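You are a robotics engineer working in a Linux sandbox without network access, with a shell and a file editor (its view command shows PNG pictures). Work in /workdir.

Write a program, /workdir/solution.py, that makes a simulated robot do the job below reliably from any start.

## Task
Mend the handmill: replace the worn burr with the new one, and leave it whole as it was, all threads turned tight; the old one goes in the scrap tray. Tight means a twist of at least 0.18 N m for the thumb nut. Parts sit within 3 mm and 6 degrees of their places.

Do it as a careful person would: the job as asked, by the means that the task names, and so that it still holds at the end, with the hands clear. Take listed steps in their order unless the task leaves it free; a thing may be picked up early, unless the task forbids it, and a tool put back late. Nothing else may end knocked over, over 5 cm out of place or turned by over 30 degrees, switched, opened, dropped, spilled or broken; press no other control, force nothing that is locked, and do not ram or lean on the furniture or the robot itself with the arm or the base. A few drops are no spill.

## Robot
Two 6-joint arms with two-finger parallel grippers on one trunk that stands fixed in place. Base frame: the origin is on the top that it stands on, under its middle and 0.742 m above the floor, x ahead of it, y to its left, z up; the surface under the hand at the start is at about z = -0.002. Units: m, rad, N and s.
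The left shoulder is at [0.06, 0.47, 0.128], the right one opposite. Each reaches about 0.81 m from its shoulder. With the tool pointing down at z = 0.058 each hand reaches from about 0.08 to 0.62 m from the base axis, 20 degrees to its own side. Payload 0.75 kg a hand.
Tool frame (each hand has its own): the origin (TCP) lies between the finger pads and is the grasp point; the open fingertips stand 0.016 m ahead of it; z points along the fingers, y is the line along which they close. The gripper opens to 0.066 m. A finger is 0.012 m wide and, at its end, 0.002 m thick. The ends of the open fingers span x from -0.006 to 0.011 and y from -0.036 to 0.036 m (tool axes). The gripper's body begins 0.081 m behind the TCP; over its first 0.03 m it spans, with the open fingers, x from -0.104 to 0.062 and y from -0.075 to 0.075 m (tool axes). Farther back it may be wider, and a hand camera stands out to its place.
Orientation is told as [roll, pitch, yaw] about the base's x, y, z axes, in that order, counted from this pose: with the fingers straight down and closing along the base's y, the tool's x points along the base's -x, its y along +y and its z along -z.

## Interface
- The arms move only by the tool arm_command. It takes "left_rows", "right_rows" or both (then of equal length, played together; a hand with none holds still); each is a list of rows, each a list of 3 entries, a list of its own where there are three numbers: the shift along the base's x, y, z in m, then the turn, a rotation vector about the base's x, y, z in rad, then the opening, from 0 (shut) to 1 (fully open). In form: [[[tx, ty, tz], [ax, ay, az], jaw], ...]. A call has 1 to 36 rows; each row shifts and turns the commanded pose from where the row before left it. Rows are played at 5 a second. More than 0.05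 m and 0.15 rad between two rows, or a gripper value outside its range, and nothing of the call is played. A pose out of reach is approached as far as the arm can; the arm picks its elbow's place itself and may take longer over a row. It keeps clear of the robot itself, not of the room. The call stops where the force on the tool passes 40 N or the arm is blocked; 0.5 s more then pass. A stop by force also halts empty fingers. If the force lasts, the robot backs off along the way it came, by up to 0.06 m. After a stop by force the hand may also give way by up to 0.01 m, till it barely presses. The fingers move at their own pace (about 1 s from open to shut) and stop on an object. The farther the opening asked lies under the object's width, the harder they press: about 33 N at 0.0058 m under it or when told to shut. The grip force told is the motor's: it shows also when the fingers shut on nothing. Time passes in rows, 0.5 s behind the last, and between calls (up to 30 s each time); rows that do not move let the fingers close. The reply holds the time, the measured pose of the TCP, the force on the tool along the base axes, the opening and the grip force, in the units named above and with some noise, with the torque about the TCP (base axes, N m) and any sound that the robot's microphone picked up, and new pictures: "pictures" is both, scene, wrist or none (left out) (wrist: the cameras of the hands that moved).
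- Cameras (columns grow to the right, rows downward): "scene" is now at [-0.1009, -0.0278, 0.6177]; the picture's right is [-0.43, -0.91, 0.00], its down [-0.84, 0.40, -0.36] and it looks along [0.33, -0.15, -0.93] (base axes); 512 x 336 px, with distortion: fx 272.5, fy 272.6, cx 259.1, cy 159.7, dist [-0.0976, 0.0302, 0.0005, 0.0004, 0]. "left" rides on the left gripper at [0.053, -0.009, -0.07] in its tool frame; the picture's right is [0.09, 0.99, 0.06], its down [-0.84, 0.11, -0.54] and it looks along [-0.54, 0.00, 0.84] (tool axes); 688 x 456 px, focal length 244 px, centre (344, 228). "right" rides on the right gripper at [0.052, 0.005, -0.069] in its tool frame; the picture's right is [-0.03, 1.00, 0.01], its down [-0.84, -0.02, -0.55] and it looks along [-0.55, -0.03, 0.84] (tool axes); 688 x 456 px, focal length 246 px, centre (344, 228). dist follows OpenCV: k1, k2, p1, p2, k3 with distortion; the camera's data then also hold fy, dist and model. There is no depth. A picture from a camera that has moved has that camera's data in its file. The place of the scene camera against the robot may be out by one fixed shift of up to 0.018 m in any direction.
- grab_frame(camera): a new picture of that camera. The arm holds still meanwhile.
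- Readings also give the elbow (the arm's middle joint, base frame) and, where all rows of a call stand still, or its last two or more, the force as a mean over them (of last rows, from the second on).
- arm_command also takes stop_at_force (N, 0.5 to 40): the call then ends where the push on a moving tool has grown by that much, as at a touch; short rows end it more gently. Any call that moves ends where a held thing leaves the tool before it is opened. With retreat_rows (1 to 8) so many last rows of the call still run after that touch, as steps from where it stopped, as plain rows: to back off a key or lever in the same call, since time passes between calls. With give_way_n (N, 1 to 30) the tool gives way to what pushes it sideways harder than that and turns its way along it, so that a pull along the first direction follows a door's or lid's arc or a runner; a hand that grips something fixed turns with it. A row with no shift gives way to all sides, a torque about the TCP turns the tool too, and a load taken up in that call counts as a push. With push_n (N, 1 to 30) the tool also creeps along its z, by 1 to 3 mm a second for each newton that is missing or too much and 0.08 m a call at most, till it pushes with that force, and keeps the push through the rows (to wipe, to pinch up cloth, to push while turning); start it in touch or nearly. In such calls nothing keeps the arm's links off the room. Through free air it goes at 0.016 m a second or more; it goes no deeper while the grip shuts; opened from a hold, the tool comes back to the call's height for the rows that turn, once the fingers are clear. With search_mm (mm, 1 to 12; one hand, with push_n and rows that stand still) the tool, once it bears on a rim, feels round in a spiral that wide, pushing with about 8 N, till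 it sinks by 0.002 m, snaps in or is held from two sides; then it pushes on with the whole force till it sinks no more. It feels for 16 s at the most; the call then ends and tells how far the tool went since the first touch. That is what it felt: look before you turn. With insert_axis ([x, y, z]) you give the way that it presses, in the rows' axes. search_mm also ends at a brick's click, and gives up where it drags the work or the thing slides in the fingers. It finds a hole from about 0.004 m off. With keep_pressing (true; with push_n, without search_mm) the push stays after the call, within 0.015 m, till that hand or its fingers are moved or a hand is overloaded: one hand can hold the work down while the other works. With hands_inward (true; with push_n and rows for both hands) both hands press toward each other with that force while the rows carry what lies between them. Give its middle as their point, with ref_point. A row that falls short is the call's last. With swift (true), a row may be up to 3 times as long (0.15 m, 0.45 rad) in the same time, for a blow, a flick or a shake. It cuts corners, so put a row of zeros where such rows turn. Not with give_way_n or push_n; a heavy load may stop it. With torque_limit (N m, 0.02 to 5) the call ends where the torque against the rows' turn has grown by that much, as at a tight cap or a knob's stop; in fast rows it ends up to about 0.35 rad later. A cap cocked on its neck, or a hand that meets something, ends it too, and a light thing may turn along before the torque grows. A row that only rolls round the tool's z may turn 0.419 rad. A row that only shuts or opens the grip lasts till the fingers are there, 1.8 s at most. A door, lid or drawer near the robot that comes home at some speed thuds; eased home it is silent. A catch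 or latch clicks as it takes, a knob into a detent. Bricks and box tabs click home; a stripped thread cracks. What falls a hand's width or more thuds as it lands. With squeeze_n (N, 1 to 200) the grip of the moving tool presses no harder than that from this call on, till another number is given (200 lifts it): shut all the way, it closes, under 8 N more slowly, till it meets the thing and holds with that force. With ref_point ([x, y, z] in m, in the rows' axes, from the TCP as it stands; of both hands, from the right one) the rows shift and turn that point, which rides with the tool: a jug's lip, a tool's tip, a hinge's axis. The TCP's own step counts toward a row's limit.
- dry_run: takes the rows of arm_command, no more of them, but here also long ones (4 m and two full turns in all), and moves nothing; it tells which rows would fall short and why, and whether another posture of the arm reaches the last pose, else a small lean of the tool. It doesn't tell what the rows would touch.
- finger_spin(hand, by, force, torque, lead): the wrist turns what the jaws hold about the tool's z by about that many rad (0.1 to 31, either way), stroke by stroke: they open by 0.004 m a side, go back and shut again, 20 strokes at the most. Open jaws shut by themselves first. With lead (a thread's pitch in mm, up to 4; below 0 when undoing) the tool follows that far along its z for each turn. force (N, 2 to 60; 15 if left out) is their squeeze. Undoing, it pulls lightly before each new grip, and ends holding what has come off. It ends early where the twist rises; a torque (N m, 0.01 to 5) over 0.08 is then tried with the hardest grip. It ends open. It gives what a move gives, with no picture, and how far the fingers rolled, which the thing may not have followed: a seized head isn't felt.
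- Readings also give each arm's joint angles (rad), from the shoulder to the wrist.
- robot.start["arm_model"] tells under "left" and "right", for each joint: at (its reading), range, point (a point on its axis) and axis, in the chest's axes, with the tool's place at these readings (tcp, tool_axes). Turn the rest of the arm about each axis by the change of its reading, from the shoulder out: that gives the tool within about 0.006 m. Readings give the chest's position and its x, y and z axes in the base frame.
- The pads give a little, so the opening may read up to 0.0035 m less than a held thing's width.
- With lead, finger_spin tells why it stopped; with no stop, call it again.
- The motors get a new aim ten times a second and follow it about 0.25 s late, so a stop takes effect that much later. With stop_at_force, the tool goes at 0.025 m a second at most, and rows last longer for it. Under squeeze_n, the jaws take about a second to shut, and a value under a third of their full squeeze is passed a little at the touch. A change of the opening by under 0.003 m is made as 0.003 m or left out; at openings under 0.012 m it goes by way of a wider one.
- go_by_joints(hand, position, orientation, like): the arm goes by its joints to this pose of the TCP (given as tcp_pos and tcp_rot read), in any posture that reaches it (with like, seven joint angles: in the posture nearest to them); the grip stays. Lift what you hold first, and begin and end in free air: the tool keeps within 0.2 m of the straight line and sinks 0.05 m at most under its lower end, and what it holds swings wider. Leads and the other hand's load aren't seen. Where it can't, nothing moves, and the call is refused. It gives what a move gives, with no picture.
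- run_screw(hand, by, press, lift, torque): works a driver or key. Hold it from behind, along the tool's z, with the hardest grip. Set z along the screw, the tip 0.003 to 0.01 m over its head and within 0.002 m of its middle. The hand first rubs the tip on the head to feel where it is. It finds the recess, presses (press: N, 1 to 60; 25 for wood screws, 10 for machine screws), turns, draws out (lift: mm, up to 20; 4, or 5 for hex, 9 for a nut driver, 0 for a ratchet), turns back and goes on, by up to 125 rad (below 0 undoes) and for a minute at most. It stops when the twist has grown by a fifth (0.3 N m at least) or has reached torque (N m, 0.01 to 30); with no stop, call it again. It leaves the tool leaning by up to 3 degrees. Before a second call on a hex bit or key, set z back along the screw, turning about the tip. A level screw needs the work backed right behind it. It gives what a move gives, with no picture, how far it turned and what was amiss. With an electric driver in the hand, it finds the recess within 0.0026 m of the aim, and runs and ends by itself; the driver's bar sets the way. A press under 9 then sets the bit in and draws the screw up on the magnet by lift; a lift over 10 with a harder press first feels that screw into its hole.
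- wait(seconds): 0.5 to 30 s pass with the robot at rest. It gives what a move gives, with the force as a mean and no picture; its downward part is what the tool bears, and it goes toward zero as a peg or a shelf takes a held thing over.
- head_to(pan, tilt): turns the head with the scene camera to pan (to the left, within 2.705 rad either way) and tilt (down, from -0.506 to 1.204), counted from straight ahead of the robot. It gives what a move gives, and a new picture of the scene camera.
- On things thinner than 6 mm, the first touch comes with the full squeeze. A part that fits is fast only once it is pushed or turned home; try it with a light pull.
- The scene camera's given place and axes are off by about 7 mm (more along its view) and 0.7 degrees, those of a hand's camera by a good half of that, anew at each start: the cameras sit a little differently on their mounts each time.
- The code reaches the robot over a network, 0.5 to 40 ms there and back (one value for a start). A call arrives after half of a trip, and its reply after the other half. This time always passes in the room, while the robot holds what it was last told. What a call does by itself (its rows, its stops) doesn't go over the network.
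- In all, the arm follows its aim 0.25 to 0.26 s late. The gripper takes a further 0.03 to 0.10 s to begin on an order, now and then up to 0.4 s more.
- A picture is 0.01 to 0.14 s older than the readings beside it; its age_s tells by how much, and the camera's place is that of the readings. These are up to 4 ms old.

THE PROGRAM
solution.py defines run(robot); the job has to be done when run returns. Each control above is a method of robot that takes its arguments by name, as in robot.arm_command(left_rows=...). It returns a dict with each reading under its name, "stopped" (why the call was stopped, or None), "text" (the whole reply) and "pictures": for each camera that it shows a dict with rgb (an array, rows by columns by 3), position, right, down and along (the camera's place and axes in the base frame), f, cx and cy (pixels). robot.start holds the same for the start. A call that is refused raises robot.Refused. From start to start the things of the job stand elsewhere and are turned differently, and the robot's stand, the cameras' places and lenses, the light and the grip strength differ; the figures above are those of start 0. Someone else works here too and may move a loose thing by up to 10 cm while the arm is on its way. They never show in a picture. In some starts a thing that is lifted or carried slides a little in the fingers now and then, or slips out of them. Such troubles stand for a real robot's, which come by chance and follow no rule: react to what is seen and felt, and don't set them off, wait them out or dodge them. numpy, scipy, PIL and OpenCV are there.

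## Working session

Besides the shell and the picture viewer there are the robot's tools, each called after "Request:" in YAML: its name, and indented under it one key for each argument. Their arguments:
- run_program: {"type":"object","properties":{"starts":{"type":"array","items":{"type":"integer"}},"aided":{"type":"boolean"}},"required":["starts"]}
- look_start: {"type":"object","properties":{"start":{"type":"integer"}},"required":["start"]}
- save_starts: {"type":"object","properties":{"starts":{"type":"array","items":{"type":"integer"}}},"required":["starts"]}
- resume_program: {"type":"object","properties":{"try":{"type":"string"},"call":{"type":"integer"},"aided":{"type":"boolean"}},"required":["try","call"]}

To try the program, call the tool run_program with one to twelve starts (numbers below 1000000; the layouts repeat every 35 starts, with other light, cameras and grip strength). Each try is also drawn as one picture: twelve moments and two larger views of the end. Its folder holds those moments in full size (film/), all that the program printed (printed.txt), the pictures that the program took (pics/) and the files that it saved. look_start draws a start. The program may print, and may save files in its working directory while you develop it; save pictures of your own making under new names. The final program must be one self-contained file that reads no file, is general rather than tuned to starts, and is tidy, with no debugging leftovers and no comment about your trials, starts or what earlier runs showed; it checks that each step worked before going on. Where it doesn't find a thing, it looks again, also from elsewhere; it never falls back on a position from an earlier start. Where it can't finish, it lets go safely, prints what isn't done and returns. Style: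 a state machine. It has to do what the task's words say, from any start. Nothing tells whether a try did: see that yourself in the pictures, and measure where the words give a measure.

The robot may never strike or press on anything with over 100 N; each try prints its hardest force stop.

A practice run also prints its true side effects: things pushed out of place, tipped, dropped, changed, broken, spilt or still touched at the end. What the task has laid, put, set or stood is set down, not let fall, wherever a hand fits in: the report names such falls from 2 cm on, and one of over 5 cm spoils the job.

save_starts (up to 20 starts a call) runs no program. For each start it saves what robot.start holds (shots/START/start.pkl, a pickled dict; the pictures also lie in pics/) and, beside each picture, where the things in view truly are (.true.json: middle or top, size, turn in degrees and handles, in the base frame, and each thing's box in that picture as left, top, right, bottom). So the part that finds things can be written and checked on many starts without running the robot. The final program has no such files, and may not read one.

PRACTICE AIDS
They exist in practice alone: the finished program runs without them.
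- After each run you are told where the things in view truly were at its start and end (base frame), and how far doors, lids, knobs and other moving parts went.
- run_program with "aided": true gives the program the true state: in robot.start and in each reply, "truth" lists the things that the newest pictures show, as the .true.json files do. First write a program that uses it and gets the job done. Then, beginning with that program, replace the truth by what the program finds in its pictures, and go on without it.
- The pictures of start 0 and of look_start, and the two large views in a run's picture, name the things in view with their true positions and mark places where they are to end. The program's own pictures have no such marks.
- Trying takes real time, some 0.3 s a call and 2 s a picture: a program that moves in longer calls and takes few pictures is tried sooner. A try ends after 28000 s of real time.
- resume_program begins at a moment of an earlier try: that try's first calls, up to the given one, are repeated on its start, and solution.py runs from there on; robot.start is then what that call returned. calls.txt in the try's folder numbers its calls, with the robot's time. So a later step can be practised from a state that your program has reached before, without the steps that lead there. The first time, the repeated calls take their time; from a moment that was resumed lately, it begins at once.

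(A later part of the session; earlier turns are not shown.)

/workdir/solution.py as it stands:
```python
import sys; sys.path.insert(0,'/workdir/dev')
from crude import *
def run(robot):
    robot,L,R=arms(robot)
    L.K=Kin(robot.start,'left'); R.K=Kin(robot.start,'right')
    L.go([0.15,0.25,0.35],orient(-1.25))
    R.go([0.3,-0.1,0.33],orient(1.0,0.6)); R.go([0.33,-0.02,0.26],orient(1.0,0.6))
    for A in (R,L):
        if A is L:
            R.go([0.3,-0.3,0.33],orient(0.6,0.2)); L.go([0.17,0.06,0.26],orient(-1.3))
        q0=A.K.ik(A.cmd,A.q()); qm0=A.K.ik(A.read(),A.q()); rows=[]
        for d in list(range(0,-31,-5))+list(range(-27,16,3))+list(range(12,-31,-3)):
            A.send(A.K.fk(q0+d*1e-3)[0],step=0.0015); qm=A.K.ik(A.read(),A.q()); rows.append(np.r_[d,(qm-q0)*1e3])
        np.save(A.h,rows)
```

View /workdir/pics/a.png

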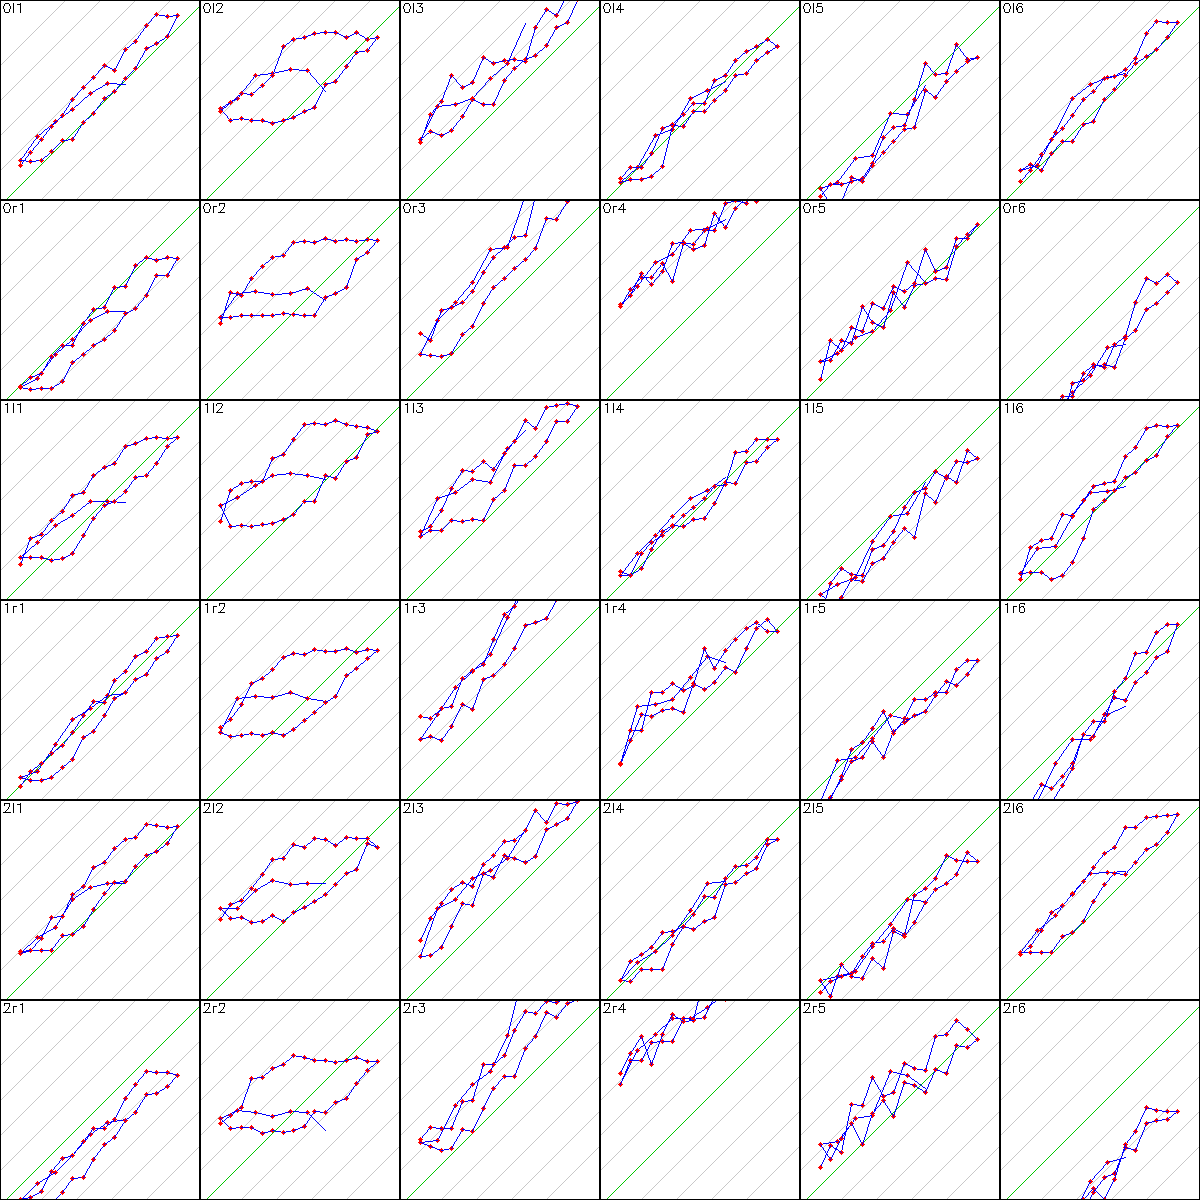

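```bash
cd /workdir && ls && cat dev/base.py dev/lg.py dev/geo.py
```

```text
crop.py
dev
pics
pr.py
runs
shots
solution.py
start0
truth_all.txt
v.py
import numpy as np, cv2, pickle, time, os
from scipy.spatial.transform import Rotation as Rot
R0=np.diag([-1.,1,-1])
def rotm(rpy): return Rot.from_euler('xyz',rpy).as_matrix()@R0
def rpy(R): return Rot.from_matrix(R@R0.T).as_euler('xyz')
np.set_printoptions(precision=4,suppress=True,linewidth=160)
class Log:
    def __init__(s,robot):
        s._r=robot; s.start=robot.start; s.Refused=robot.Refused; s.n=0; s.last=robot.start
        s.f=open('log.pkl','wb'); s._put('start',{},robot.start)
    def _put(s,name,kw,r):
        q=dict(r); q['pictures']={c:{k:(cv2.imencode('.png',v)[1] if k=='rgb' else v) for k,v in p.items()} for c,p in (r.get('pictures') or {}).items()}
        pickle.dump((name,kw,q),s.f); s.f.flush()
    def __getattr__(s,name):
        def call(**kw):
            r=getattr(s._r,name)(**kw); s.n+=1; s._put(name,kw,r)
            if 'left_tcp_pos' in r: s.last=r
            return r
        return call
def pose(r,hand): return np.array(r[hand+'_tcp_pos']),rotm(r[hand+'_tcp_rot'])
def extra(r):
    return [l for l in r['text'].split('\n') if not l.startswith(('left_','right_','chest','head pan','clock','left joints','right joints'))]
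class Arm:
    def __init__(s,robot,hand):
        s.r=robot; s.h=hand; s.p,s.R=pose(robot.last,hand); s.jaw=1.0 if robot.last[hand+'_grasp_force']<3 else 0.0
    def sync(s): s.p,s.R=pose(s.r.last,s.h)
    def show(s,r,tag=''):
        p,R=pose(r,s.h)
        print(s.r.n,tag,s.h[0],'p',p,'err',np.round((p-s.p)*1000,1),np.round(np.degrees(Rot.from_matrix(R@s.R.T).as_rotvec()),1),'F',r[s.h+'_ft_force'],r[s.h+'_moment'],'gap',r[s.h+'_finger_gap'],r[s.h+'_grasp_force'],r['stopped'] or '',extra(r) or '')
    def move(s,p=None,R=None,jaw=None,pic=None,step=0.03,hold=0,tag='',**kw):
        p=s.p if p is None else np.array(p,float); R=s.R if R is None else R
        if jaw is not None: s.jaw=jaw
        d=p-s.p; w=Rot.from_matrix(R@s.R.T).as_rotvec()
        n=min(36-hold,int(max(np.linalg.norm(d)/step,np.linalg.norm(w)/0.12))+1)
        rows=[[list(d/n),list(w/n),s.jaw]]*n+[[[0,0,0],[0,0,0],s.jaw]]*hold
        if pic: kw['pictures']=pic
        r=s.r.arm_command(**{s.h+'_rows':rows},**kw)
        s.p,s.R=p,R
        s.show(r,tag)
        return r
def truth(r,name):
    for t in r.get('truth') or []:
        if t['name'].startswith(name) and 'centre' in t: return t
def ptruth(r,*names):
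    for n in names:
        t=truth(r,n)
        if t: print('    T',n,t['centre'],t['yaw'],t['tilt'],t['foot_top_z'])
import pickle,cv2,numpy as np,glob
def load(run):
    out=[]
    if not run.startswith('/'): run=glob.glob('/workdir/runs/'+run+'*')[0]
    f=open(run+'/log.pkl','rb')
    while True:
        try: out.append(pickle.load(f))
        except EOFError: break
    return out
def pic(entry,cam):
    p=dict(entry[2]['pictures'][cam]); p['rgb']=cv2.imdecode(p['rgb'],1); return p
import numpy as np, cv2
from scipy.spatial.transform import Rotation as Rot
np.set_printoptions(precision=4,suppress=True,linewidth=170)
def frame(R=None,p=(0,0,0)):
    T=np.eye(4)
    if R is not None: T[:3,:3]=R
    T[:3,3]=p; return T
def rot(v): return Rot.from_rotvec(v).as_matrix()
def rvec(R): return Rot.from_matrix(R[:3,:3]).as_rotvec()
def inv(T): return frame(T[:3,:3].T,-T[:3,:3].T@T[:3,3])
def app(T,P): return P@T[:3,:3].T+T[:3,3]
def ortho(R):
    u,_,v=np.linalg.svd(R); return u@v
def campose(p): return frame(ortho(np.c_[p['right'],p['down'],p['along']]),p['position'])
R0=np.diag([-1.,1,-1])
def toolpose(r,h): return frame(Rot.from_euler('xyz',r[h+'_tcp_rot']).as_matrix()@R0,r[h+'_tcp_pos'])
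def project(p,P):
    z=np.maximum(P[...,2:],1e-3); xy=P[...,:2]/z
    if 'dist' in p:
        k1,k2,p1,p2,k3=p['dist']; x,y=xy[...,0],xy[...,1]; r2=x*x+y*y; g=1+r2*(k1+r2*(k2+r2*k3))
        xy=np.stack([x*g+2*p1*x*y+p2*(r2+2*x*x),y*g+p1*(r2+2*y*y)+2*p2*x*y],-1)
    return xy*[p['f'],p.get('fy',p['f'])]+[p['cx']-0.5,p['cy']-0.5]
def seg(a,b,n):
    a,b=np.array(a,float),np.array(b,float); t=(np.arange(n)+0.5)[:,None]/n
    return a+t*(b-a),np.tile((b-a)/max(np.linalg.norm(b-a),1e-9),(n,1))
def circ(r,z,n,c=(0,0)):
    a=(np.arange(n)+0.5)*2*np.pi/n
    return np.c_[c[0]+r*np.cos(a),c[1]+r*np.sin(a),np.full(n,z)],np.c_[-np.sin(a),np.cos(a),0*a]
def sil(r0,z0,r1,z1,eye,n,c=(0,0)):
    ex,ey=eye[0]-c[0],eye[1]-c[1]
    re=r0+(r1-r0)*(eye[2]-z0)/(z1-z0); k=re/np.hypot(ex,ey); ok=abs(k)<0.97
    out=[]
    for sg in (1,-1):
        a=np.arctan2(ey,ex)+sg*np.arccos(np.clip(k,-1,1)); u=np.array([np.cos(a),np.sin(a)])
        out.append(seg([*(c+r0*u),z0],[*(c+r1*u),z1],n))
    P=np.vstack([o[0] for o in out]); T=np.vstack([o[1] for o in out])
    return P,T*ok
def hid_rev(prof,P,eye,c=(0,0),eps=0.002):
    P=P-[*c,0]; d=eye-[*c,0]-P; L=np.linalg.norm(d,axis=1); d=d/L[:,None]; h=np.zeros(len(P),bool)
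    with np.errstate(all='ignore'):
      for (r0,z0),(r1,z1) in zip(prof[:-1],prof[1:]):
        if abs(z1-z0)<1e-6:
            t=(z0-P[:,2])/d[:,2]; r=np.hypot(*(P[:,:2]+t[:,None]*d[:,:2]).T)
            h|=(t>eps)&(t<L)&(r>min(r0,r1))&(r<max(r0,r1))
        else:
            k=(r1-r0)/(z1-z0); e=r0+k*(P[:,2]-z0)
            A=d[:,0]**2+d[:,1]**2-(k*d[:,2])**2; B=P[:,0]*d[:,0]+P[:,1]*d[:,1]-e*k*d[:,2]; C=P[:,0]**2+P[:,1]**2-e*e
            D=np.sqrt(B*B-A*C)
            for t in ((-B+D)/A,(-B-D)/A):
                z=P[:,2]+t*d[:,2]; h|=(t>eps)&(t<L)&(z>min(z0,z1))&(z<max(z0,z1))
    return h
def hid_box(lo,hi,P,eye,eps=0.0005):
    d=eye-P
    with np.errstate(all='ignore'):
        a=(np.array(lo)+eps-P)/d; b=(np.array(hi)-eps-P)/d
    t0=np.minimum(a,b).max(1); t1=np.maximum(a,b).min(1)
    return (t0<t1)&(t1>0)&(t0<1)
def rect(a,b,z,n):
    c=[(a,b),(-a,b),(-a,-b),(a,-b)]
    o=[seg([*c[i],z],[*c[(i+1)%4],z],n) for i in range(4)]
    return np.vstack([x[0] for x in o]),np.vstack([x[1] for x in o])
def posts(a,b,z0,z1,n):
    o=[seg([x,y,z0],[x,y,z1],n) for x,y in [(a,b),(-a,b),(-a,-b),(a,-b)]]
    return np.vstack([x[0] for x in o]),np.vstack([x[1] for x in o])
def grads(p,sig=0.9):
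    im=cv2.GaussianBlur(p['rgb'].astype(np.float32),(0,0),sig)
    gx=cv2.Sobel(im,-1,1,0)/8; gy=cv2.Sobel(im,-1,0,1)/8
    lv=(cv2.GaussianBlur(im.mean(2),(0,0),4)+30)/130
    return np.dstack([(gx*gx).sum(2),(gx*gy).sum(2),(gy*gy).sum(2)])/lv[...,None]**2
def samp(im,uv,interp=cv2.INTER_LINEAR):
    return cv2.remap(im,uv.astype(np.float32),None,interp)
def strength(G,uv,n):
    g=samp(G,uv,cv2.INTER_CUBIC); nx,ny=n[:,0,None],n[:,1,None]
    a=g[...,0]*nx*nx+2*g[...,1]*nx*ny+g[...,2]*ny*ny; tot=g[...,0]+g[...,2]
    return np.sqrt(np.maximum(a-3*(tot-a),0))
def normals(p,T,P,Tn):
    uv=project(p,app(T,P)); d=project(p,app(T,P+1e-4*Tn))-uv
    n=np.c_[-d[:,1],d[:,0]]; return uv,n/np.maximum(np.linalg.norm(n,axis=1),1e-12)[:,None]
def match(G,uv,n,rad,thr=3):
    s=np.arange(-rad-1,rad+1.01,0.5); S=strength(G,uv[:,None]+s[None,:,None]*n[:,None],n)
    c=S[:,1:-1]; pk=(c>=S[:,:-2])&(c>S[:,2:])&(c>thr)
    sc=pk*(c/(c+8))*np.exp(-0.5*(s[1:-1]/(0.7*rad))**2); k=sc.argmax(1); i=np.arange(len(k))
    a,b,cc=S[i,k],S[i,k+1],S[i,k+2]; off=s[k+1]+0.25*(a-cc)/np.minimum(a-2*b+cc,-1e-6)
    return np.where(pk[i,k],off,0),pk[i,k]*b/(b+8)
def slab(a,b,z0,z1,rho,eye,n):
    """outline of a slab with rounded edges; tangent is zero where the edge is no outline"""
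    o=[]
    for ux,uy in ((1,0),(0,1),(-1,0),(0,-1)):
        u=np.array([ux,uy,0.]); t=np.array([-uy,ux,0.]); hu=abs(ux)*a+abs(uy)*b; ht=abs(uy)*a+abs(ux)*b-0.003
        for sg,z in ((1,z1),(-1,z0)):
            c=u*(hu-rho)+[0,0,z-sg*rho]; v=eye-c; m=np.cross(t,v); m/=np.linalg.norm(m); m*=np.sign(m@(u+[0,0,sg]))
            P,T=seg(c+rho*m-ht*t,c+rho*m+ht*t,n); o.append((P,T*((v@u>0)!=(sg*v[2]>0))))
    return np.vstack([x[0] for x in o]),np.vstack([x[1] for x in o])
```

```bash
cd /workdir && cat dev/mill0.py dev/fing0.py dev/kin.py dev/crude.py; cat v.py pr.py
```

```text
from geo import *
G0=dict(a0=.0775,b0=.070,h00=0.,h0=.008,a1=.0544,b1=.0544,a2=.0595,b2=.0595,h1=.056,h2=.061,rd=.0475,zd=.0652,rd2=.045,zd2=.068,rh=.0355,zh=.103,rn=.0225,zn0=.115,zn1=.1227,rni=.0196,zni=.1227,rr=.0465,zr0=.140,zr1=.154,ri=.0435,zri=.141,rt=.0147,zt0=.1814,zt1=.1914,sx=.06,sy=.06)
def mill(g,eye,vis=True,nut=True):
    g=type('g',(),g); E={}
    E['plate']=slab(g.a0,g.b0,g.h00,g.h0,.002,eye,14)
    E['posts']=posts(g.a1,g.b1,g.h0,g.h1,8)
    E['top']=slab(g.a2,g.b2,g.h1,g.h2,.0015,eye,14)
    E['disc0']=circ(g.rd,g.h2,60); E['disc1']=circ(g.rd,g.zd,60)
    E['h0']=circ(g.rh,g.zd2,30); E['h1']=circ(g.rh,g.zh,30)
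    E['hs']=sil(g.rh,g.zd2,g.rh,g.zh,eye,8); E['hs2']=sil(g.rh,g.zh,g.rn,g.zn0,eye,4); E['ns']=sil(g.rn,g.zn0,g.rn,g.zn1,eye,3)
    E['n1']=circ(g.rni,g.zni,30); E['rib']=circ(g.ri,g.zri,40); E['cs']=sil(g.rn,g.zn1,g.rr,g.zr0,eye,6)
    E['r0']=circ(g.rr,g.zr0,60); E['r1']=circ(g.rr,g.zr1,60); E['ri']=circ(g.ri,g.zr1,60); E['rs']=sil(g.rr,g.zr0,g.rr,g.zr1,eye,4)
    if nut: E['t1']=circ(g.rt,g.zt1,30); E['t0']=circ(g.rt,g.zt0,30); E['ts']=sil(g.rt,g.zt0,g.rt,g.zt1,eye,4)
    P=np.vstack([e[0] for e in E.values()]); T=np.vstack([e[1] for e in E.values()])
    if not vis: return P
    names=np.concatenate([[k]*len(e[0]) for k,e in E.items()])
    h=~T.any(1)
    h|=hid_box([-g.a0,-g.b0,0],[g.a0,g.b0,g.h0],P,eye)|hid_box([-g.a1,-g.b1,0],[g.a1,g.b1,g.h2],P,eye)|hid_box([-g.a2,-g.b2,g.h1],[g.a2,g.b2,g.h2],P,eye)
    h|=hid_rev([(g.rd,g.h2),(g.rd,g.zd),(g.rd2,g.zd2),(g.rh,g.zd2),(g.rh,g.zh),(g.rn,g.zn0),(g.rn,g.zn1),(g.rr,g.zr0),(g.rr,g.zr1),(g.ri,g.zr1)],P,eye)
    h|=hid_rev([(.011,.1),(.011,.16),(g.rt,.16),(g.rt,g.zt1),(0,g.zt1)],P,eye)|hid_box([0,-.008,.156],[.09,.008,.166],P,eye)
    return P,T,~h,names
def fmask(p):
    # rough finger mask for open fingers
    g=cv2.GaussianBlur(p['rgb'].max(2),(0,0),1.5); m=np.zeros(g.shape,np.uint8)
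    return m
def overlay(p,T,P,vis,k=2,col=(0,255,0),im=None):
    if im is None: im=cv2.resize(p['rgb'][:,:,::-1],None,fx=k,fy=k,interpolation=cv2.INTER_CUBIC)
    for u in (project(p,app(T,P[vis]))+0.5)*k-0.5:
        if abs(u).max()<1e4: cv2.circle(im,tuple(np.round(u*8).astype(int)),8,col,-1,cv2.LINE_AA,3)
    return im
def coarse(p,T,P,Tn,rad=40):
    G=grads(p,1.5); best=(-1,)
    sh=np.stack(np.meshgrid(np.arange(-rad,rad+1,2),np.arange(-rad,rad+1,2)),-1).reshape(-1,2)
    c=app(T,P).mean(0)
    for roll in np.radians(np.arange(-6,7,2)):
      for sc in (0.96,1,1.04):
        T1=frame(rot(c/np.linalg.norm(c)*roll),c*(sc-1))@T
        uv,n=normals(p,T1,P,Tn); S=strength(G,uv[:,None]+sh[None],n); S=(S/(S+5)).mean(0); k=S.argmax()
        if S[k]>best[0]:
            c2=c+np.r_[sh[k]*c[2]/p['f'],0]; w=np.cross(c,c2)/np.linalg.norm(c)/np.linalg.norm(c2)
            best=(S[k],frame(rot(w))@T1)
    return best[1]
def refine(p,G,T,model,rads=(6,4,3,2,2,1.5)):
    for rad in rads:
        P,Tn,v,_=model(inv(T)[:3,3]); P,Tn=P[v],Tn[v]
        uv,n=normals(p,T,P,Tn); off,w=match(G,uv,n,rad)
        Pc=app(T,P); J=np.stack([((project(p,Pc+1e-5*(np.cross(e[:3],Pc)+e[3:]))-uv)*n).sum(1)/1e-5 for e in np.eye(6)],1)
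        x=np.zeros(6)
        for it in range(6):
            r=off-J@x; W=w/(1+(r/(0.3*rad))**2)**2
            x=np.linalg.solve(J.T@(J*W[:,None])+np.diag([100]*3+[1e4]*3),J.T@(W*off))
        T=frame(rot(x[:3]),x[3:])@T
    return T,((abs(r)<1)&(w>0)).mean()
import sys; sys.path.insert(0,'/workdir')
from mill0 import *; from lg import *; from crop import tile
F0=dict(xa=-0.001,xb=0.0087,ya=0.0,yc=0.002,za=0.0154,zb=0.0153,ax=-0.3585,ay=0.0984,cx=0.2048,cy=0.432)
def fing(g,gap):
    g=type('g',(),g); o=[]
    for s in (1,-1):
        A=np.array([g.xa,s*(gap/2+g.ya),g.za]); B=np.array([g.xb,s*(gap/2+g.ya),g.zb]); C=np.array([g.xb,s*(gap/2+g.yc),g.zb])
        dA=np.array([g.ax,s*g.ay,-1]); dC=np.array([g.cx,s*g.cy,-1])
        o+=[seg(A+.002*dA,A+.05*dA,30),seg(A+.15*(B-A),A+.85*(B-A),8),seg(C+.002*dC,C+.04*dC,30)]
    return np.vstack([x[0] for x in o]),np.vstack([x[1] for x in o])
def fcoarse(p,T,gap,g):
    P,Tn=fing(g,gap); G=grads(p,1.5); best=(-1,)
    uv0,n=normals(p,T,P,Tn)
    r=np.arange(-8,8.1,0.7)*1e-3; sh=np.stack(np.meshgrid(r,r,np.arange(-10,10.1,1.5)*1e-3),-1).reshape(-1,3)
    S=strength(G,project(p,app(T,P)[:,None]+sh[None]),n); S=(S/(S+10)).mean(0)
    return frame(None,sh[S.argmax()])@T
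def fcal(p,T0,gap=0.066):
    T=fcoarse(p,T0,gap,F0); G=grads(p); P,Tn=fing(F0,gap)
    for rad in (4,3,2,2,1.5):
        D=T@inv(T0); pr=np.array([1/0.007**2]*3+[1/0.004**2]*3)*0.3
        uv,n=normals(p,T,P,Tn); off,w=match(G,uv,n,rad); Pc=app(T,P)
        J=np.stack([((project(p,Pc+1e-5*(np.cross(e[:3],Pc)+e[3:]))-uv)*n).sum(1)/1e-5 for e in np.eye(6)],1)
        W=w/(1+(off/(0.6*rad))**2)**2; x=np.linalg.solve(J.T@(J*W[:,None])+np.diag(pr),J.T@(W*off)-pr*np.r_[rvec(D),D[:3,3]])
        T=frame(rot(x[:3]),x[3:])@T
    return T
if __name__=='__main__':
    V=[]; g=dict(F0)
    L=load('005'); 
    ps=[(pic(L[i],'left'),L[i][2]['left_finger_gap']) for i in (3,4,5,6)]
    T0=inv(campose(ps[0][0]))@toolpose(L[3][2],'left')
    V.append([[(p,grads(p),gp) for p,gp in ps],T0,fcoarse(ps[0][0],T0,0.066,g)])
    keys=list(g)
    def ba(rads):
      for rad in rads:
        n_=len(keys)+6*len(V); H=np.eye(n_)*1e-3; H[:6,:6]+=np.eye(6)*1e4; b=np.zeros(n_); qs=[]
        for j,(ims,T0,T) in enumerate(V):
            o=len(keys)+6*j; D=T@inv(T0); pr=np.array([1/0.007**2]*3+[1/0.004**2]*3)*0.5
            H[o:o+6,o:o+6]+=np.diag(pr); b[o:o+6]-=pr*np.r_[rvec(D),D[:3,3]]
            for p,G,gap in ims:
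                P,Tn=fing(g,gap); uv,n=normals(p,T,P,Tn); off,w=match(G,uv,n,rad); Pc=app(T,P); J=np.zeros((len(P),n_))
                for a,k in enumerate(keys): J[:,a]=((project(p,app(T,fing({**g,k:g[k]+1e-5},gap)[0]))-uv)*n).sum(1)/1e-5
                for a,e in enumerate(np.eye(6)): J[:,o+a]=((project(p,Pc+1e-5*(np.cross(e[:3],Pc)+e[3:]))-uv)*n).sum(1)/1e-5
                W=w/(1+(off/(0.6*rad))**2)**2; H+=J.T@(J*W[:,None]); b+=J.T@(W*off); qs.append(((abs(off)<0.5)&(w>0)).mean())
        x=np.linalg.solve(H,b)
        for a,k in enumerate(keys): g[k]+=x[a]
        for j in range(len(V)):
            d=x[len(keys)+6*j:][:6]; V[j][2]=frame(rot(d[:3]),d[3:])@V[j][2]
      print(np.round(qs,2)); print({k:round(float(v),4) for k,v in g.items()})
    ba([15,12,10,8,6,5,4,3,2,2,1.5])
    for s in range(35):
        d=pickle.load(open(f'../shots/{s}/start.pkl','rb'))
        for h in ('left','right'):
            p=d['pictures'][h]; T0=inv(campose(p))@toolpose(d,h); V.append([[(p,grads(p),0.066)],T0,fcoarse(p,T0,0.066,g)])
    ba([4,3,3,2,2,2,1.5,1.5])
    E=np.array([np.r_[np.degrees(rvec(T@inv(T0))),(inv(T)-inv(T0))[:3,3]*1e3] for _,T0,T in V]); print(E[:5]); print(E.mean(0),E.std(0),abs(E).max(0))
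    C=np.array([np.r_[inv(T0)[:3,3],inv(T0)[:3,2],inv(T0)[0,0],ims[0][0]['f']] for ims,T0,T in V]); print(C.min(0),C.max(0))
    ims=[overlay(V[j][0][k][0],V[j][2],fing(g,V[j][0][k][2])[0],slice(None))[300:800,300:1100] for j,k in [(0,0),(0,3),(8,0),(11,0)]]
    tile(ims,2,'/workdir/pics/a.png')
from geo import *
class Kin:
    def __init__(s,start,h):
        m=start['arm_model'][h]; s.use=[0,1,3,4,5,6]
        C=frame(ortho(np.array(start['chest axes']).T),start['chest position'])
        s.at=np.array(m['at'])[s.use]; s.pt=app(C,np.array(m['point'])[s.use]); ax=np.array(m['axis'])[s.use]@C[:3,:3].T
        s.ax=ax/np.linalg.norm(ax,axis=1)[:,None]; s.T=C@frame(ortho(np.array(m['tool_axes']).T),m['tcp']); s.rng=np.array(m['range'])[s.use]
    def fk(s,q):
        T=np.eye(4); A=[];P=[]
        for a,p,d in zip(s.ax,s.pt,q-s.at):
            A.append(T[:3,:3]@a); P.append(app(T,p)); R=rot(a*d); T=T@frame(R,p-R@p)
        T=T@s.T; A=np.array(A); P=np.array(P)
        return T,np.vstack([A.T,np.cross(A,T[:3,3]-P).T]),P
    def ik(s,T,q):
        for _ in range(20):
            F,J,_=s.fk(q); e=np.r_[rvec(T@inv(F)),T[:3,3]-F[:3,3]]
            q=q+np.linalg.solve(J.T@J+1e-6*np.eye(6),J.T@e)
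        return q
import sys; sys.path.insert(0,'/workdir/dev')
from kin import *
from base import Log, truth, ptruth, extra
import pickle
def feats(K,q):
    F,J,P=K.fk(q); r=F[:3,3]-P[1]
    cols=[np.r_[e,np.cross(e,r)]*0.005 for e in np.eye(3)]+[np.r_[0,0,0,e]*0.003 for e in np.eye(3)]+list(J.T*0.03)+[J[:,j]*J[5,j]*0.03 for j in (1,2,3,4)]
    return np.array(cols).T
def orient(yaw,tilt=0,roll=0): return rot([0,0,yaw])@rot([0,-tilt,0])@R0@rot([0,0,roll])
class A:
    def __init__(s,robot,h,th):
        s.r=robot; s.h=h; s.K=Kin(pickle.load(open('/workdir/shots/0/start.pkl','rb')),h); s.th=th; s.cmd=s.read(); s.jaw=robot.last[h+'_finger_gap']/0.066 if robot.last[h+'_grasp_force']<3 else 0.; s.jaw=min(s.jaw,1)
    def read(s): return toolpose(s.r.last,s.h)
    def q(s): return np.array(s.r.last[s.h+'_joint angles'])[s.K.use]
    def err(s,T): return feats(s.K,s.K.ik(T,s.q()))@s.th
    def true(s):
        T=s.read(); e=s.err(T); return frame(rot(e[:3])@T[:3,:3],T[:3,3]+e[3:])
    def aim(s,T):
        e=s.err(T); return frame(rot(-e[:3])@T[:3,:3],T[:3,3]-e[3:])
    def show(s,tag=''):
        r=s.r.last; T=s.true(); h=s.h
        print(s.r.n,tag,h[0],np.round(T[:3,3]*1e3,1),'m-c',np.round((s.read()-s.cmd)[:3,3]*1e3,1),'F',r[h+'_ft_force'],r[h+'_moment'],'gap',r[h+'_finger_gap'],r[h+'_grasp_force'],r['stopped'] or '',extra(r) or '')
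    def send(s,C,step=0.03,hold=0,**kw):
        d=(C-s.cmd)[:3,3]; w=rvec(C@inv(s.cmd)); n=min(36-hold,int(max(np.linalg.norm(d)/step,np.linalg.norm(w)/0.12))+1)
        r=s.r.arm_command(**{s.h+'_rows':[[list(d/n),list(w/n),s.jaw]]*n+[[[0,0,0],[0,0,0],s.jaw]]*hold},**kw); s.cmd=C
        if r['stopped']:
            s.cmd=s.read(); s.show('STOP'); s.pic(cam='left'); s.pic(cam='right'); raise SystemExit
        return r
    def go(s,p,R=None,fine=0,jaw=None,tag=None,**kw):
        if jaw is not None: s.jaw=jaw
        if R is None: R=s.R
        s.R=R; s.p=np.array(p,float); T=s.aim(frame(R,p)); r=s.send(T,**kw)
        for i in range(fine):
            d=(T-s.read())[:3,3]; w=rvec(T@inv(s.read()))
            if np.linalg.norm(d)<0.0008 and np.linalg.norm(w)<0.006: break
            r=s.send(frame(rot(0.8*w)@s.cmd[:3,:3],s.cmd[:3,3]+0.8*d))
        if tag or r['stopped'] or extra(r): s.show(tag)
        return r
    def line(s,d,n,tag=None,**kw):
        for i in range(n):
            s.p=s.p+np.array(d)/n; T=s.aim(frame(s.R,s.p)); e=(T-s.read())[:3,3]-np.array(d)/n; w=rvec(T@inv(s.read()))
            r=s.send(frame(rot(0.6*w)@s.cmd[:3,:3],s.cmd[:3,3]+np.array(d)/n+0.6*e),step=0.008,**kw)
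            if r['stopped'] or extra(r): s.show('line')
        if tag: s.show(tag)
    def grip(s,jaw,tag='grip',**kw):
        s.jaw=jaw; r=s.send(s.cmd,hold=1,**kw); s.show(tag); return r
    def pic(s,*names,cam=None):
        r=s.r.grab_frame(camera=cam or s.h); print(s.r.n,'pic',cam or s.h); ptruth(r,*names); return r
def arms(robot):
    robot=Log(robot); th=pickle.load(open('/workdir/dev/th0.pkl','rb'))
    return robot,A(robot,'left',th['left']),A(robot,'right',th['right'])
if __name__=='__main__':
    from fing0 import *
    L=load('004'); st=L[0][2]; M=frame(rot([0,0,np.radians(-94)]),[.205,.031,-.002]); V=pickle.load(open('v004.pkl','rb'))
    CT={h:fcal(pic(L[0],h),inv(campose(pic(L[0],h)))@toolpose(st,h)) for h in ('left','right')}
    for sc in (1,0.98,0.97,0.99):
      out={}
      for hh in ('left','right'):
        X=[];Y=[]; W=np.array([1/0.002]*3+[1/0.0004]*3)
        for i,h,T in V:
            if h!=hh or i==6: continue
            T=T.copy(); T[:3,3]*=sc
            K=Kin(st,h); r=L[i][2]; Tt=M@inv(T)@CT[h]; Tr=toolpose(r,h); q=K.ik(Tr,np.array(r[h+'_joint angles'])[K.use])
            X.append(feats(K,q)*W[:,None]); Y.append(np.r_[rvec(Tt@inv(Tr)),(Tt-Tr)[:3,3]]*W)
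        X=np.vstack(X);Y=np.concatenate(Y); th=np.linalg.solve(X.T@X+np.eye(X.shape[1]),X.T@Y); print(sc,hh,np.round(th,2),np.std(Y-X@th)); out[hh]=th
    pickle.dump(out,open('th0.pkl','wb'))
def jshow(L,tag=''):
    r=L.r.last; qm=L.K.ik(L.read(),L.q()); qc=L.K.ik(L.cmd,L.q())
    print(L.r.n,tag,r['clock'],'p',np.round(L.read()[:3,3]*1e3,1),'m-c',np.round((L.read()-L.cmd)[:3,3]*1e3,1),np.round(rvec(L.read()@inv(L.cmd))*1e3).astype(int),'q',np.round(qm*1e3).astype(int)[:5],'F',r[L.h+'_ft_force'])
def roll(L,ang,dz=0,**kw):
    n=int(abs(ang)/0.4)+1; z=L.cmd[:3,2]; w=z*ang/n
    r=L.r.arm_command(**{L.h+'_rows':[[[0,0,dz/n],list(w),L.jaw]]*n},**kw); L.cmd=frame(rot(w*n)@L.cmd[:3,:3],L.cmd[:3,3]+[0,0,dz]); L.R=L.R@rot([0,0,ang]); L.p=L.p+[0,0,dz]
    if r['stopped']: L.cmd=L.read()
    L.show(f'roll q6={L.q()[5]}'); return r
import sys; sys.path.insert(0,'/workdir/dev')
from lg import *; from crop import tile
# usage: v.py run cols zoom x0,y0,x1,y1 idx[cam]...
L=load(sys.argv[1]); n=int(sys.argv[2]); k=float(sys.argv[3]); x0,y0,x1,y1=map(int,sys.argv[4].split(',')); ims=[]
for a in sys.argv[5:]:
    c={'l':'left','r':'right','s':'scene'}.get(a[-1]); i=int(a.rstrip('lrs'))
    c=c or list(L[i][2]['pictures'])[0]
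    im=pic(L[i],c)['rgb'][:,:,::-1]
    if c!='scene': im=cv2.rotate(im,cv2.ROTATE_180)[y0:y1,x0:x1]
    im=cv2.resize((255*(im/255)**0.8).astype(np.uint8),None,fx=k,fy=k,interpolation=cv2.INTER_CUBIC); cv2.putText(im,a,(3,14),0,0.5,(0,255,255)); ims.append(im)
tile(ims,n,'/workdir/pics/a.png')
import re,sys,glob
s=open(glob.glob('/workdir/runs/'+sys.argv[1]+'*')[0]+'/printed.txt').read()
s=re.sub(r' pic (.)\w+\n',r'\1 ',s); s=re.sub(r'm-c \[.*?\] ','',s); s=re.sub(r' +',' ',s)
print(s[int(sys.argv[2]):int(sys.argv[3])])
```

View /workdir/start0/pics/000_scene.png

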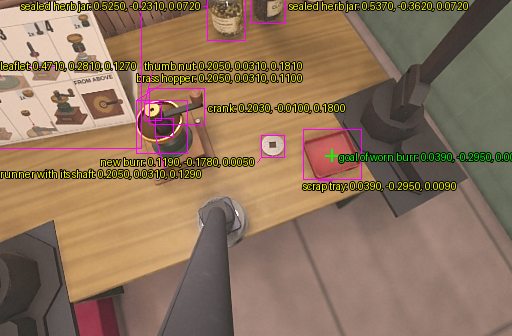

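```bash
cd /workdir && python3 v.py 010 3 0.9 0,0,688,456 189 191 218 219r 226 227r 248 282 283r && ls runs/010*/ && cat runs/010*/solution.py 2>/dev/null | head -120
```

```text
calls.txt
film
film.png
log.pkl
pics
printed.txt
solution.py
import sys; sys.path.insert(0,'/workdir/dev')
from crude import *
def run(robot):
    robot,L,R=arms(robot)
    m=np.array([.205,.031,0])
    def survey():
        for yaw,tilt,dist,z in [(-1.25,0,0.19,0.14),(-1.25,0.55,0.16,0.14),(-1.7,0.8,0.17,0.13),(-0.8,0.3,0.17,0.14)]:
            Rm=orient(yaw,tilt); p=m+[0,0,z]-Rm@np.array([-0.4,0,0.92])*dist-Rm@np.array([0.052,0,-0.07]); L.go(p,Rm,jaw=1); L.pic()
    def park(name,xy,z):
        L.go([*xy,L.p[2]],orient(np.arctan2(xy[1]-.47,xy[0]-.06)+1.25)@R0@L.R); L.go([*xy,z+0.02],fine=3); L.pic(name); L.line([0,0,-0.02],5,'set'); L.pic(name); L.grip(min(1,robot.last['left_finger_gap']/0.066+0.25)); L.line([0,0,0.05],2); L.pic(name); L.go([*xy,0.26])
    R.go([0.27,-0.15,0.3],orient(2.0,0.4)); R.go([0.29,-0.12,0.17],orient(2.1,1.0))
    L.go([0.2,0.3,0.35],orient(-1.25))
    Rn=orient(-1.25,0,2.6)
    L.go(m+[0,0,0.225],Rn,fine=6,tag='above',jaw=0.65)
    L.line([0,0,-0.029],4); L.line([0,0,0],3,'down')
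    show=L.show; L.show=lambda *a:None
    for k in range(12):
        L.grip(0); roll(L,-5.2,0.001)
        z0=L.true()[2,3]
        if k>4:
            L.send(frame(None,[0,0,0.006])@L.cmd); show('pull'); r=R.pic('thumb')
            if L.true()[2,3]>z0+0.002: break
            L.send(frame(None,[0,0,-0.006])@L.cmd)
        L.grip(0.62); roll(L,5.2); L.line([0,0,0],2)
    else: return
    L.show=show
    L.line([0,0,0.02],2); R.pic('thumb','crank'); roll(L,2.6); L.pic()
    park('thumb',(0.30,0.15),0.019)
    survey()
    Rc=orient(np.radians(-94),0.2)
    L.go(m+[0,0,0.22],Rc,fine=4,jaw=0.65); L.line([0,0,-0.046],5); L.line([0,0,0],2,'crank'); L.pic('crank'); L.grip(0); L.pic('crank'); R.pic()
    L.line([0,0,0.04],5,'up'); L.pic('crank'); R.pic(); robot.wait(seconds=20); L.pic('crank')
    park('crank',(0.10,0.22),0.016)
    survey()
    u=np.array([np.cos(-1.25),np.sin(-1.25),0])
    Rh=orient(-1.25,0,1.57)
    L.go(m-0.0445*u+[0,0,0.22],Rh,fine=4,jaw=0.3); L.line([0,0,-0.063],6); L.line([0,0,0],2,'hopper'); L.pic('brass'); L.grip(0); L.pic('brass'); R.pic()
    L.line([0,0,0.06],5,'up'); L.pic('brass'); R.pic(); L.line([0,0,0.07],5,'up'); L.pic('brass'); R.pic(); robot.wait(seconds=20); L.pic('brass')
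    park('brass',(0.22,0.27),0.086)
    survey()
    Rr=orient(-1.25,0.5)
    L.go(m+[0,0,0.21],Rr,fine=4,jaw=0.65); L.line([0,0,-0.062],6); L.line([0,0,0],2,'runner'); L.pic('runner'); L.grip(0); L.pic('runner'); R.pic()
    L.line([0,0,0.06],6,'up'); L.pic('runner'); R.pic(); L.line([0,0,0.055],6,'up'); L.pic('runner'); R.pic(); robot.wait(seconds=20); L.pic('runner','worn')
    park('runner',(0.33,0.05),0.059)
    survey()
    Rr=orient(-1.25,0.8)
    L.go(m-0.008*Rr[:,2]+[0,0,0.21],Rr,fine=4,jaw=1); L.line([0,0,-0.126],10); L.line([0,0,0],2,'burr'); L.pic('worn'); L.grip(0); L.pic('worn'); R.pic()
    L.line([0,0,0.06],6,'up'); L.pic('worn'); R.pic(); L.line([0,0,0.06],6,'up'); L.pic('worn'); R.pic()
    park('worn',(0.08,0.12),0.014)
    survey()
```

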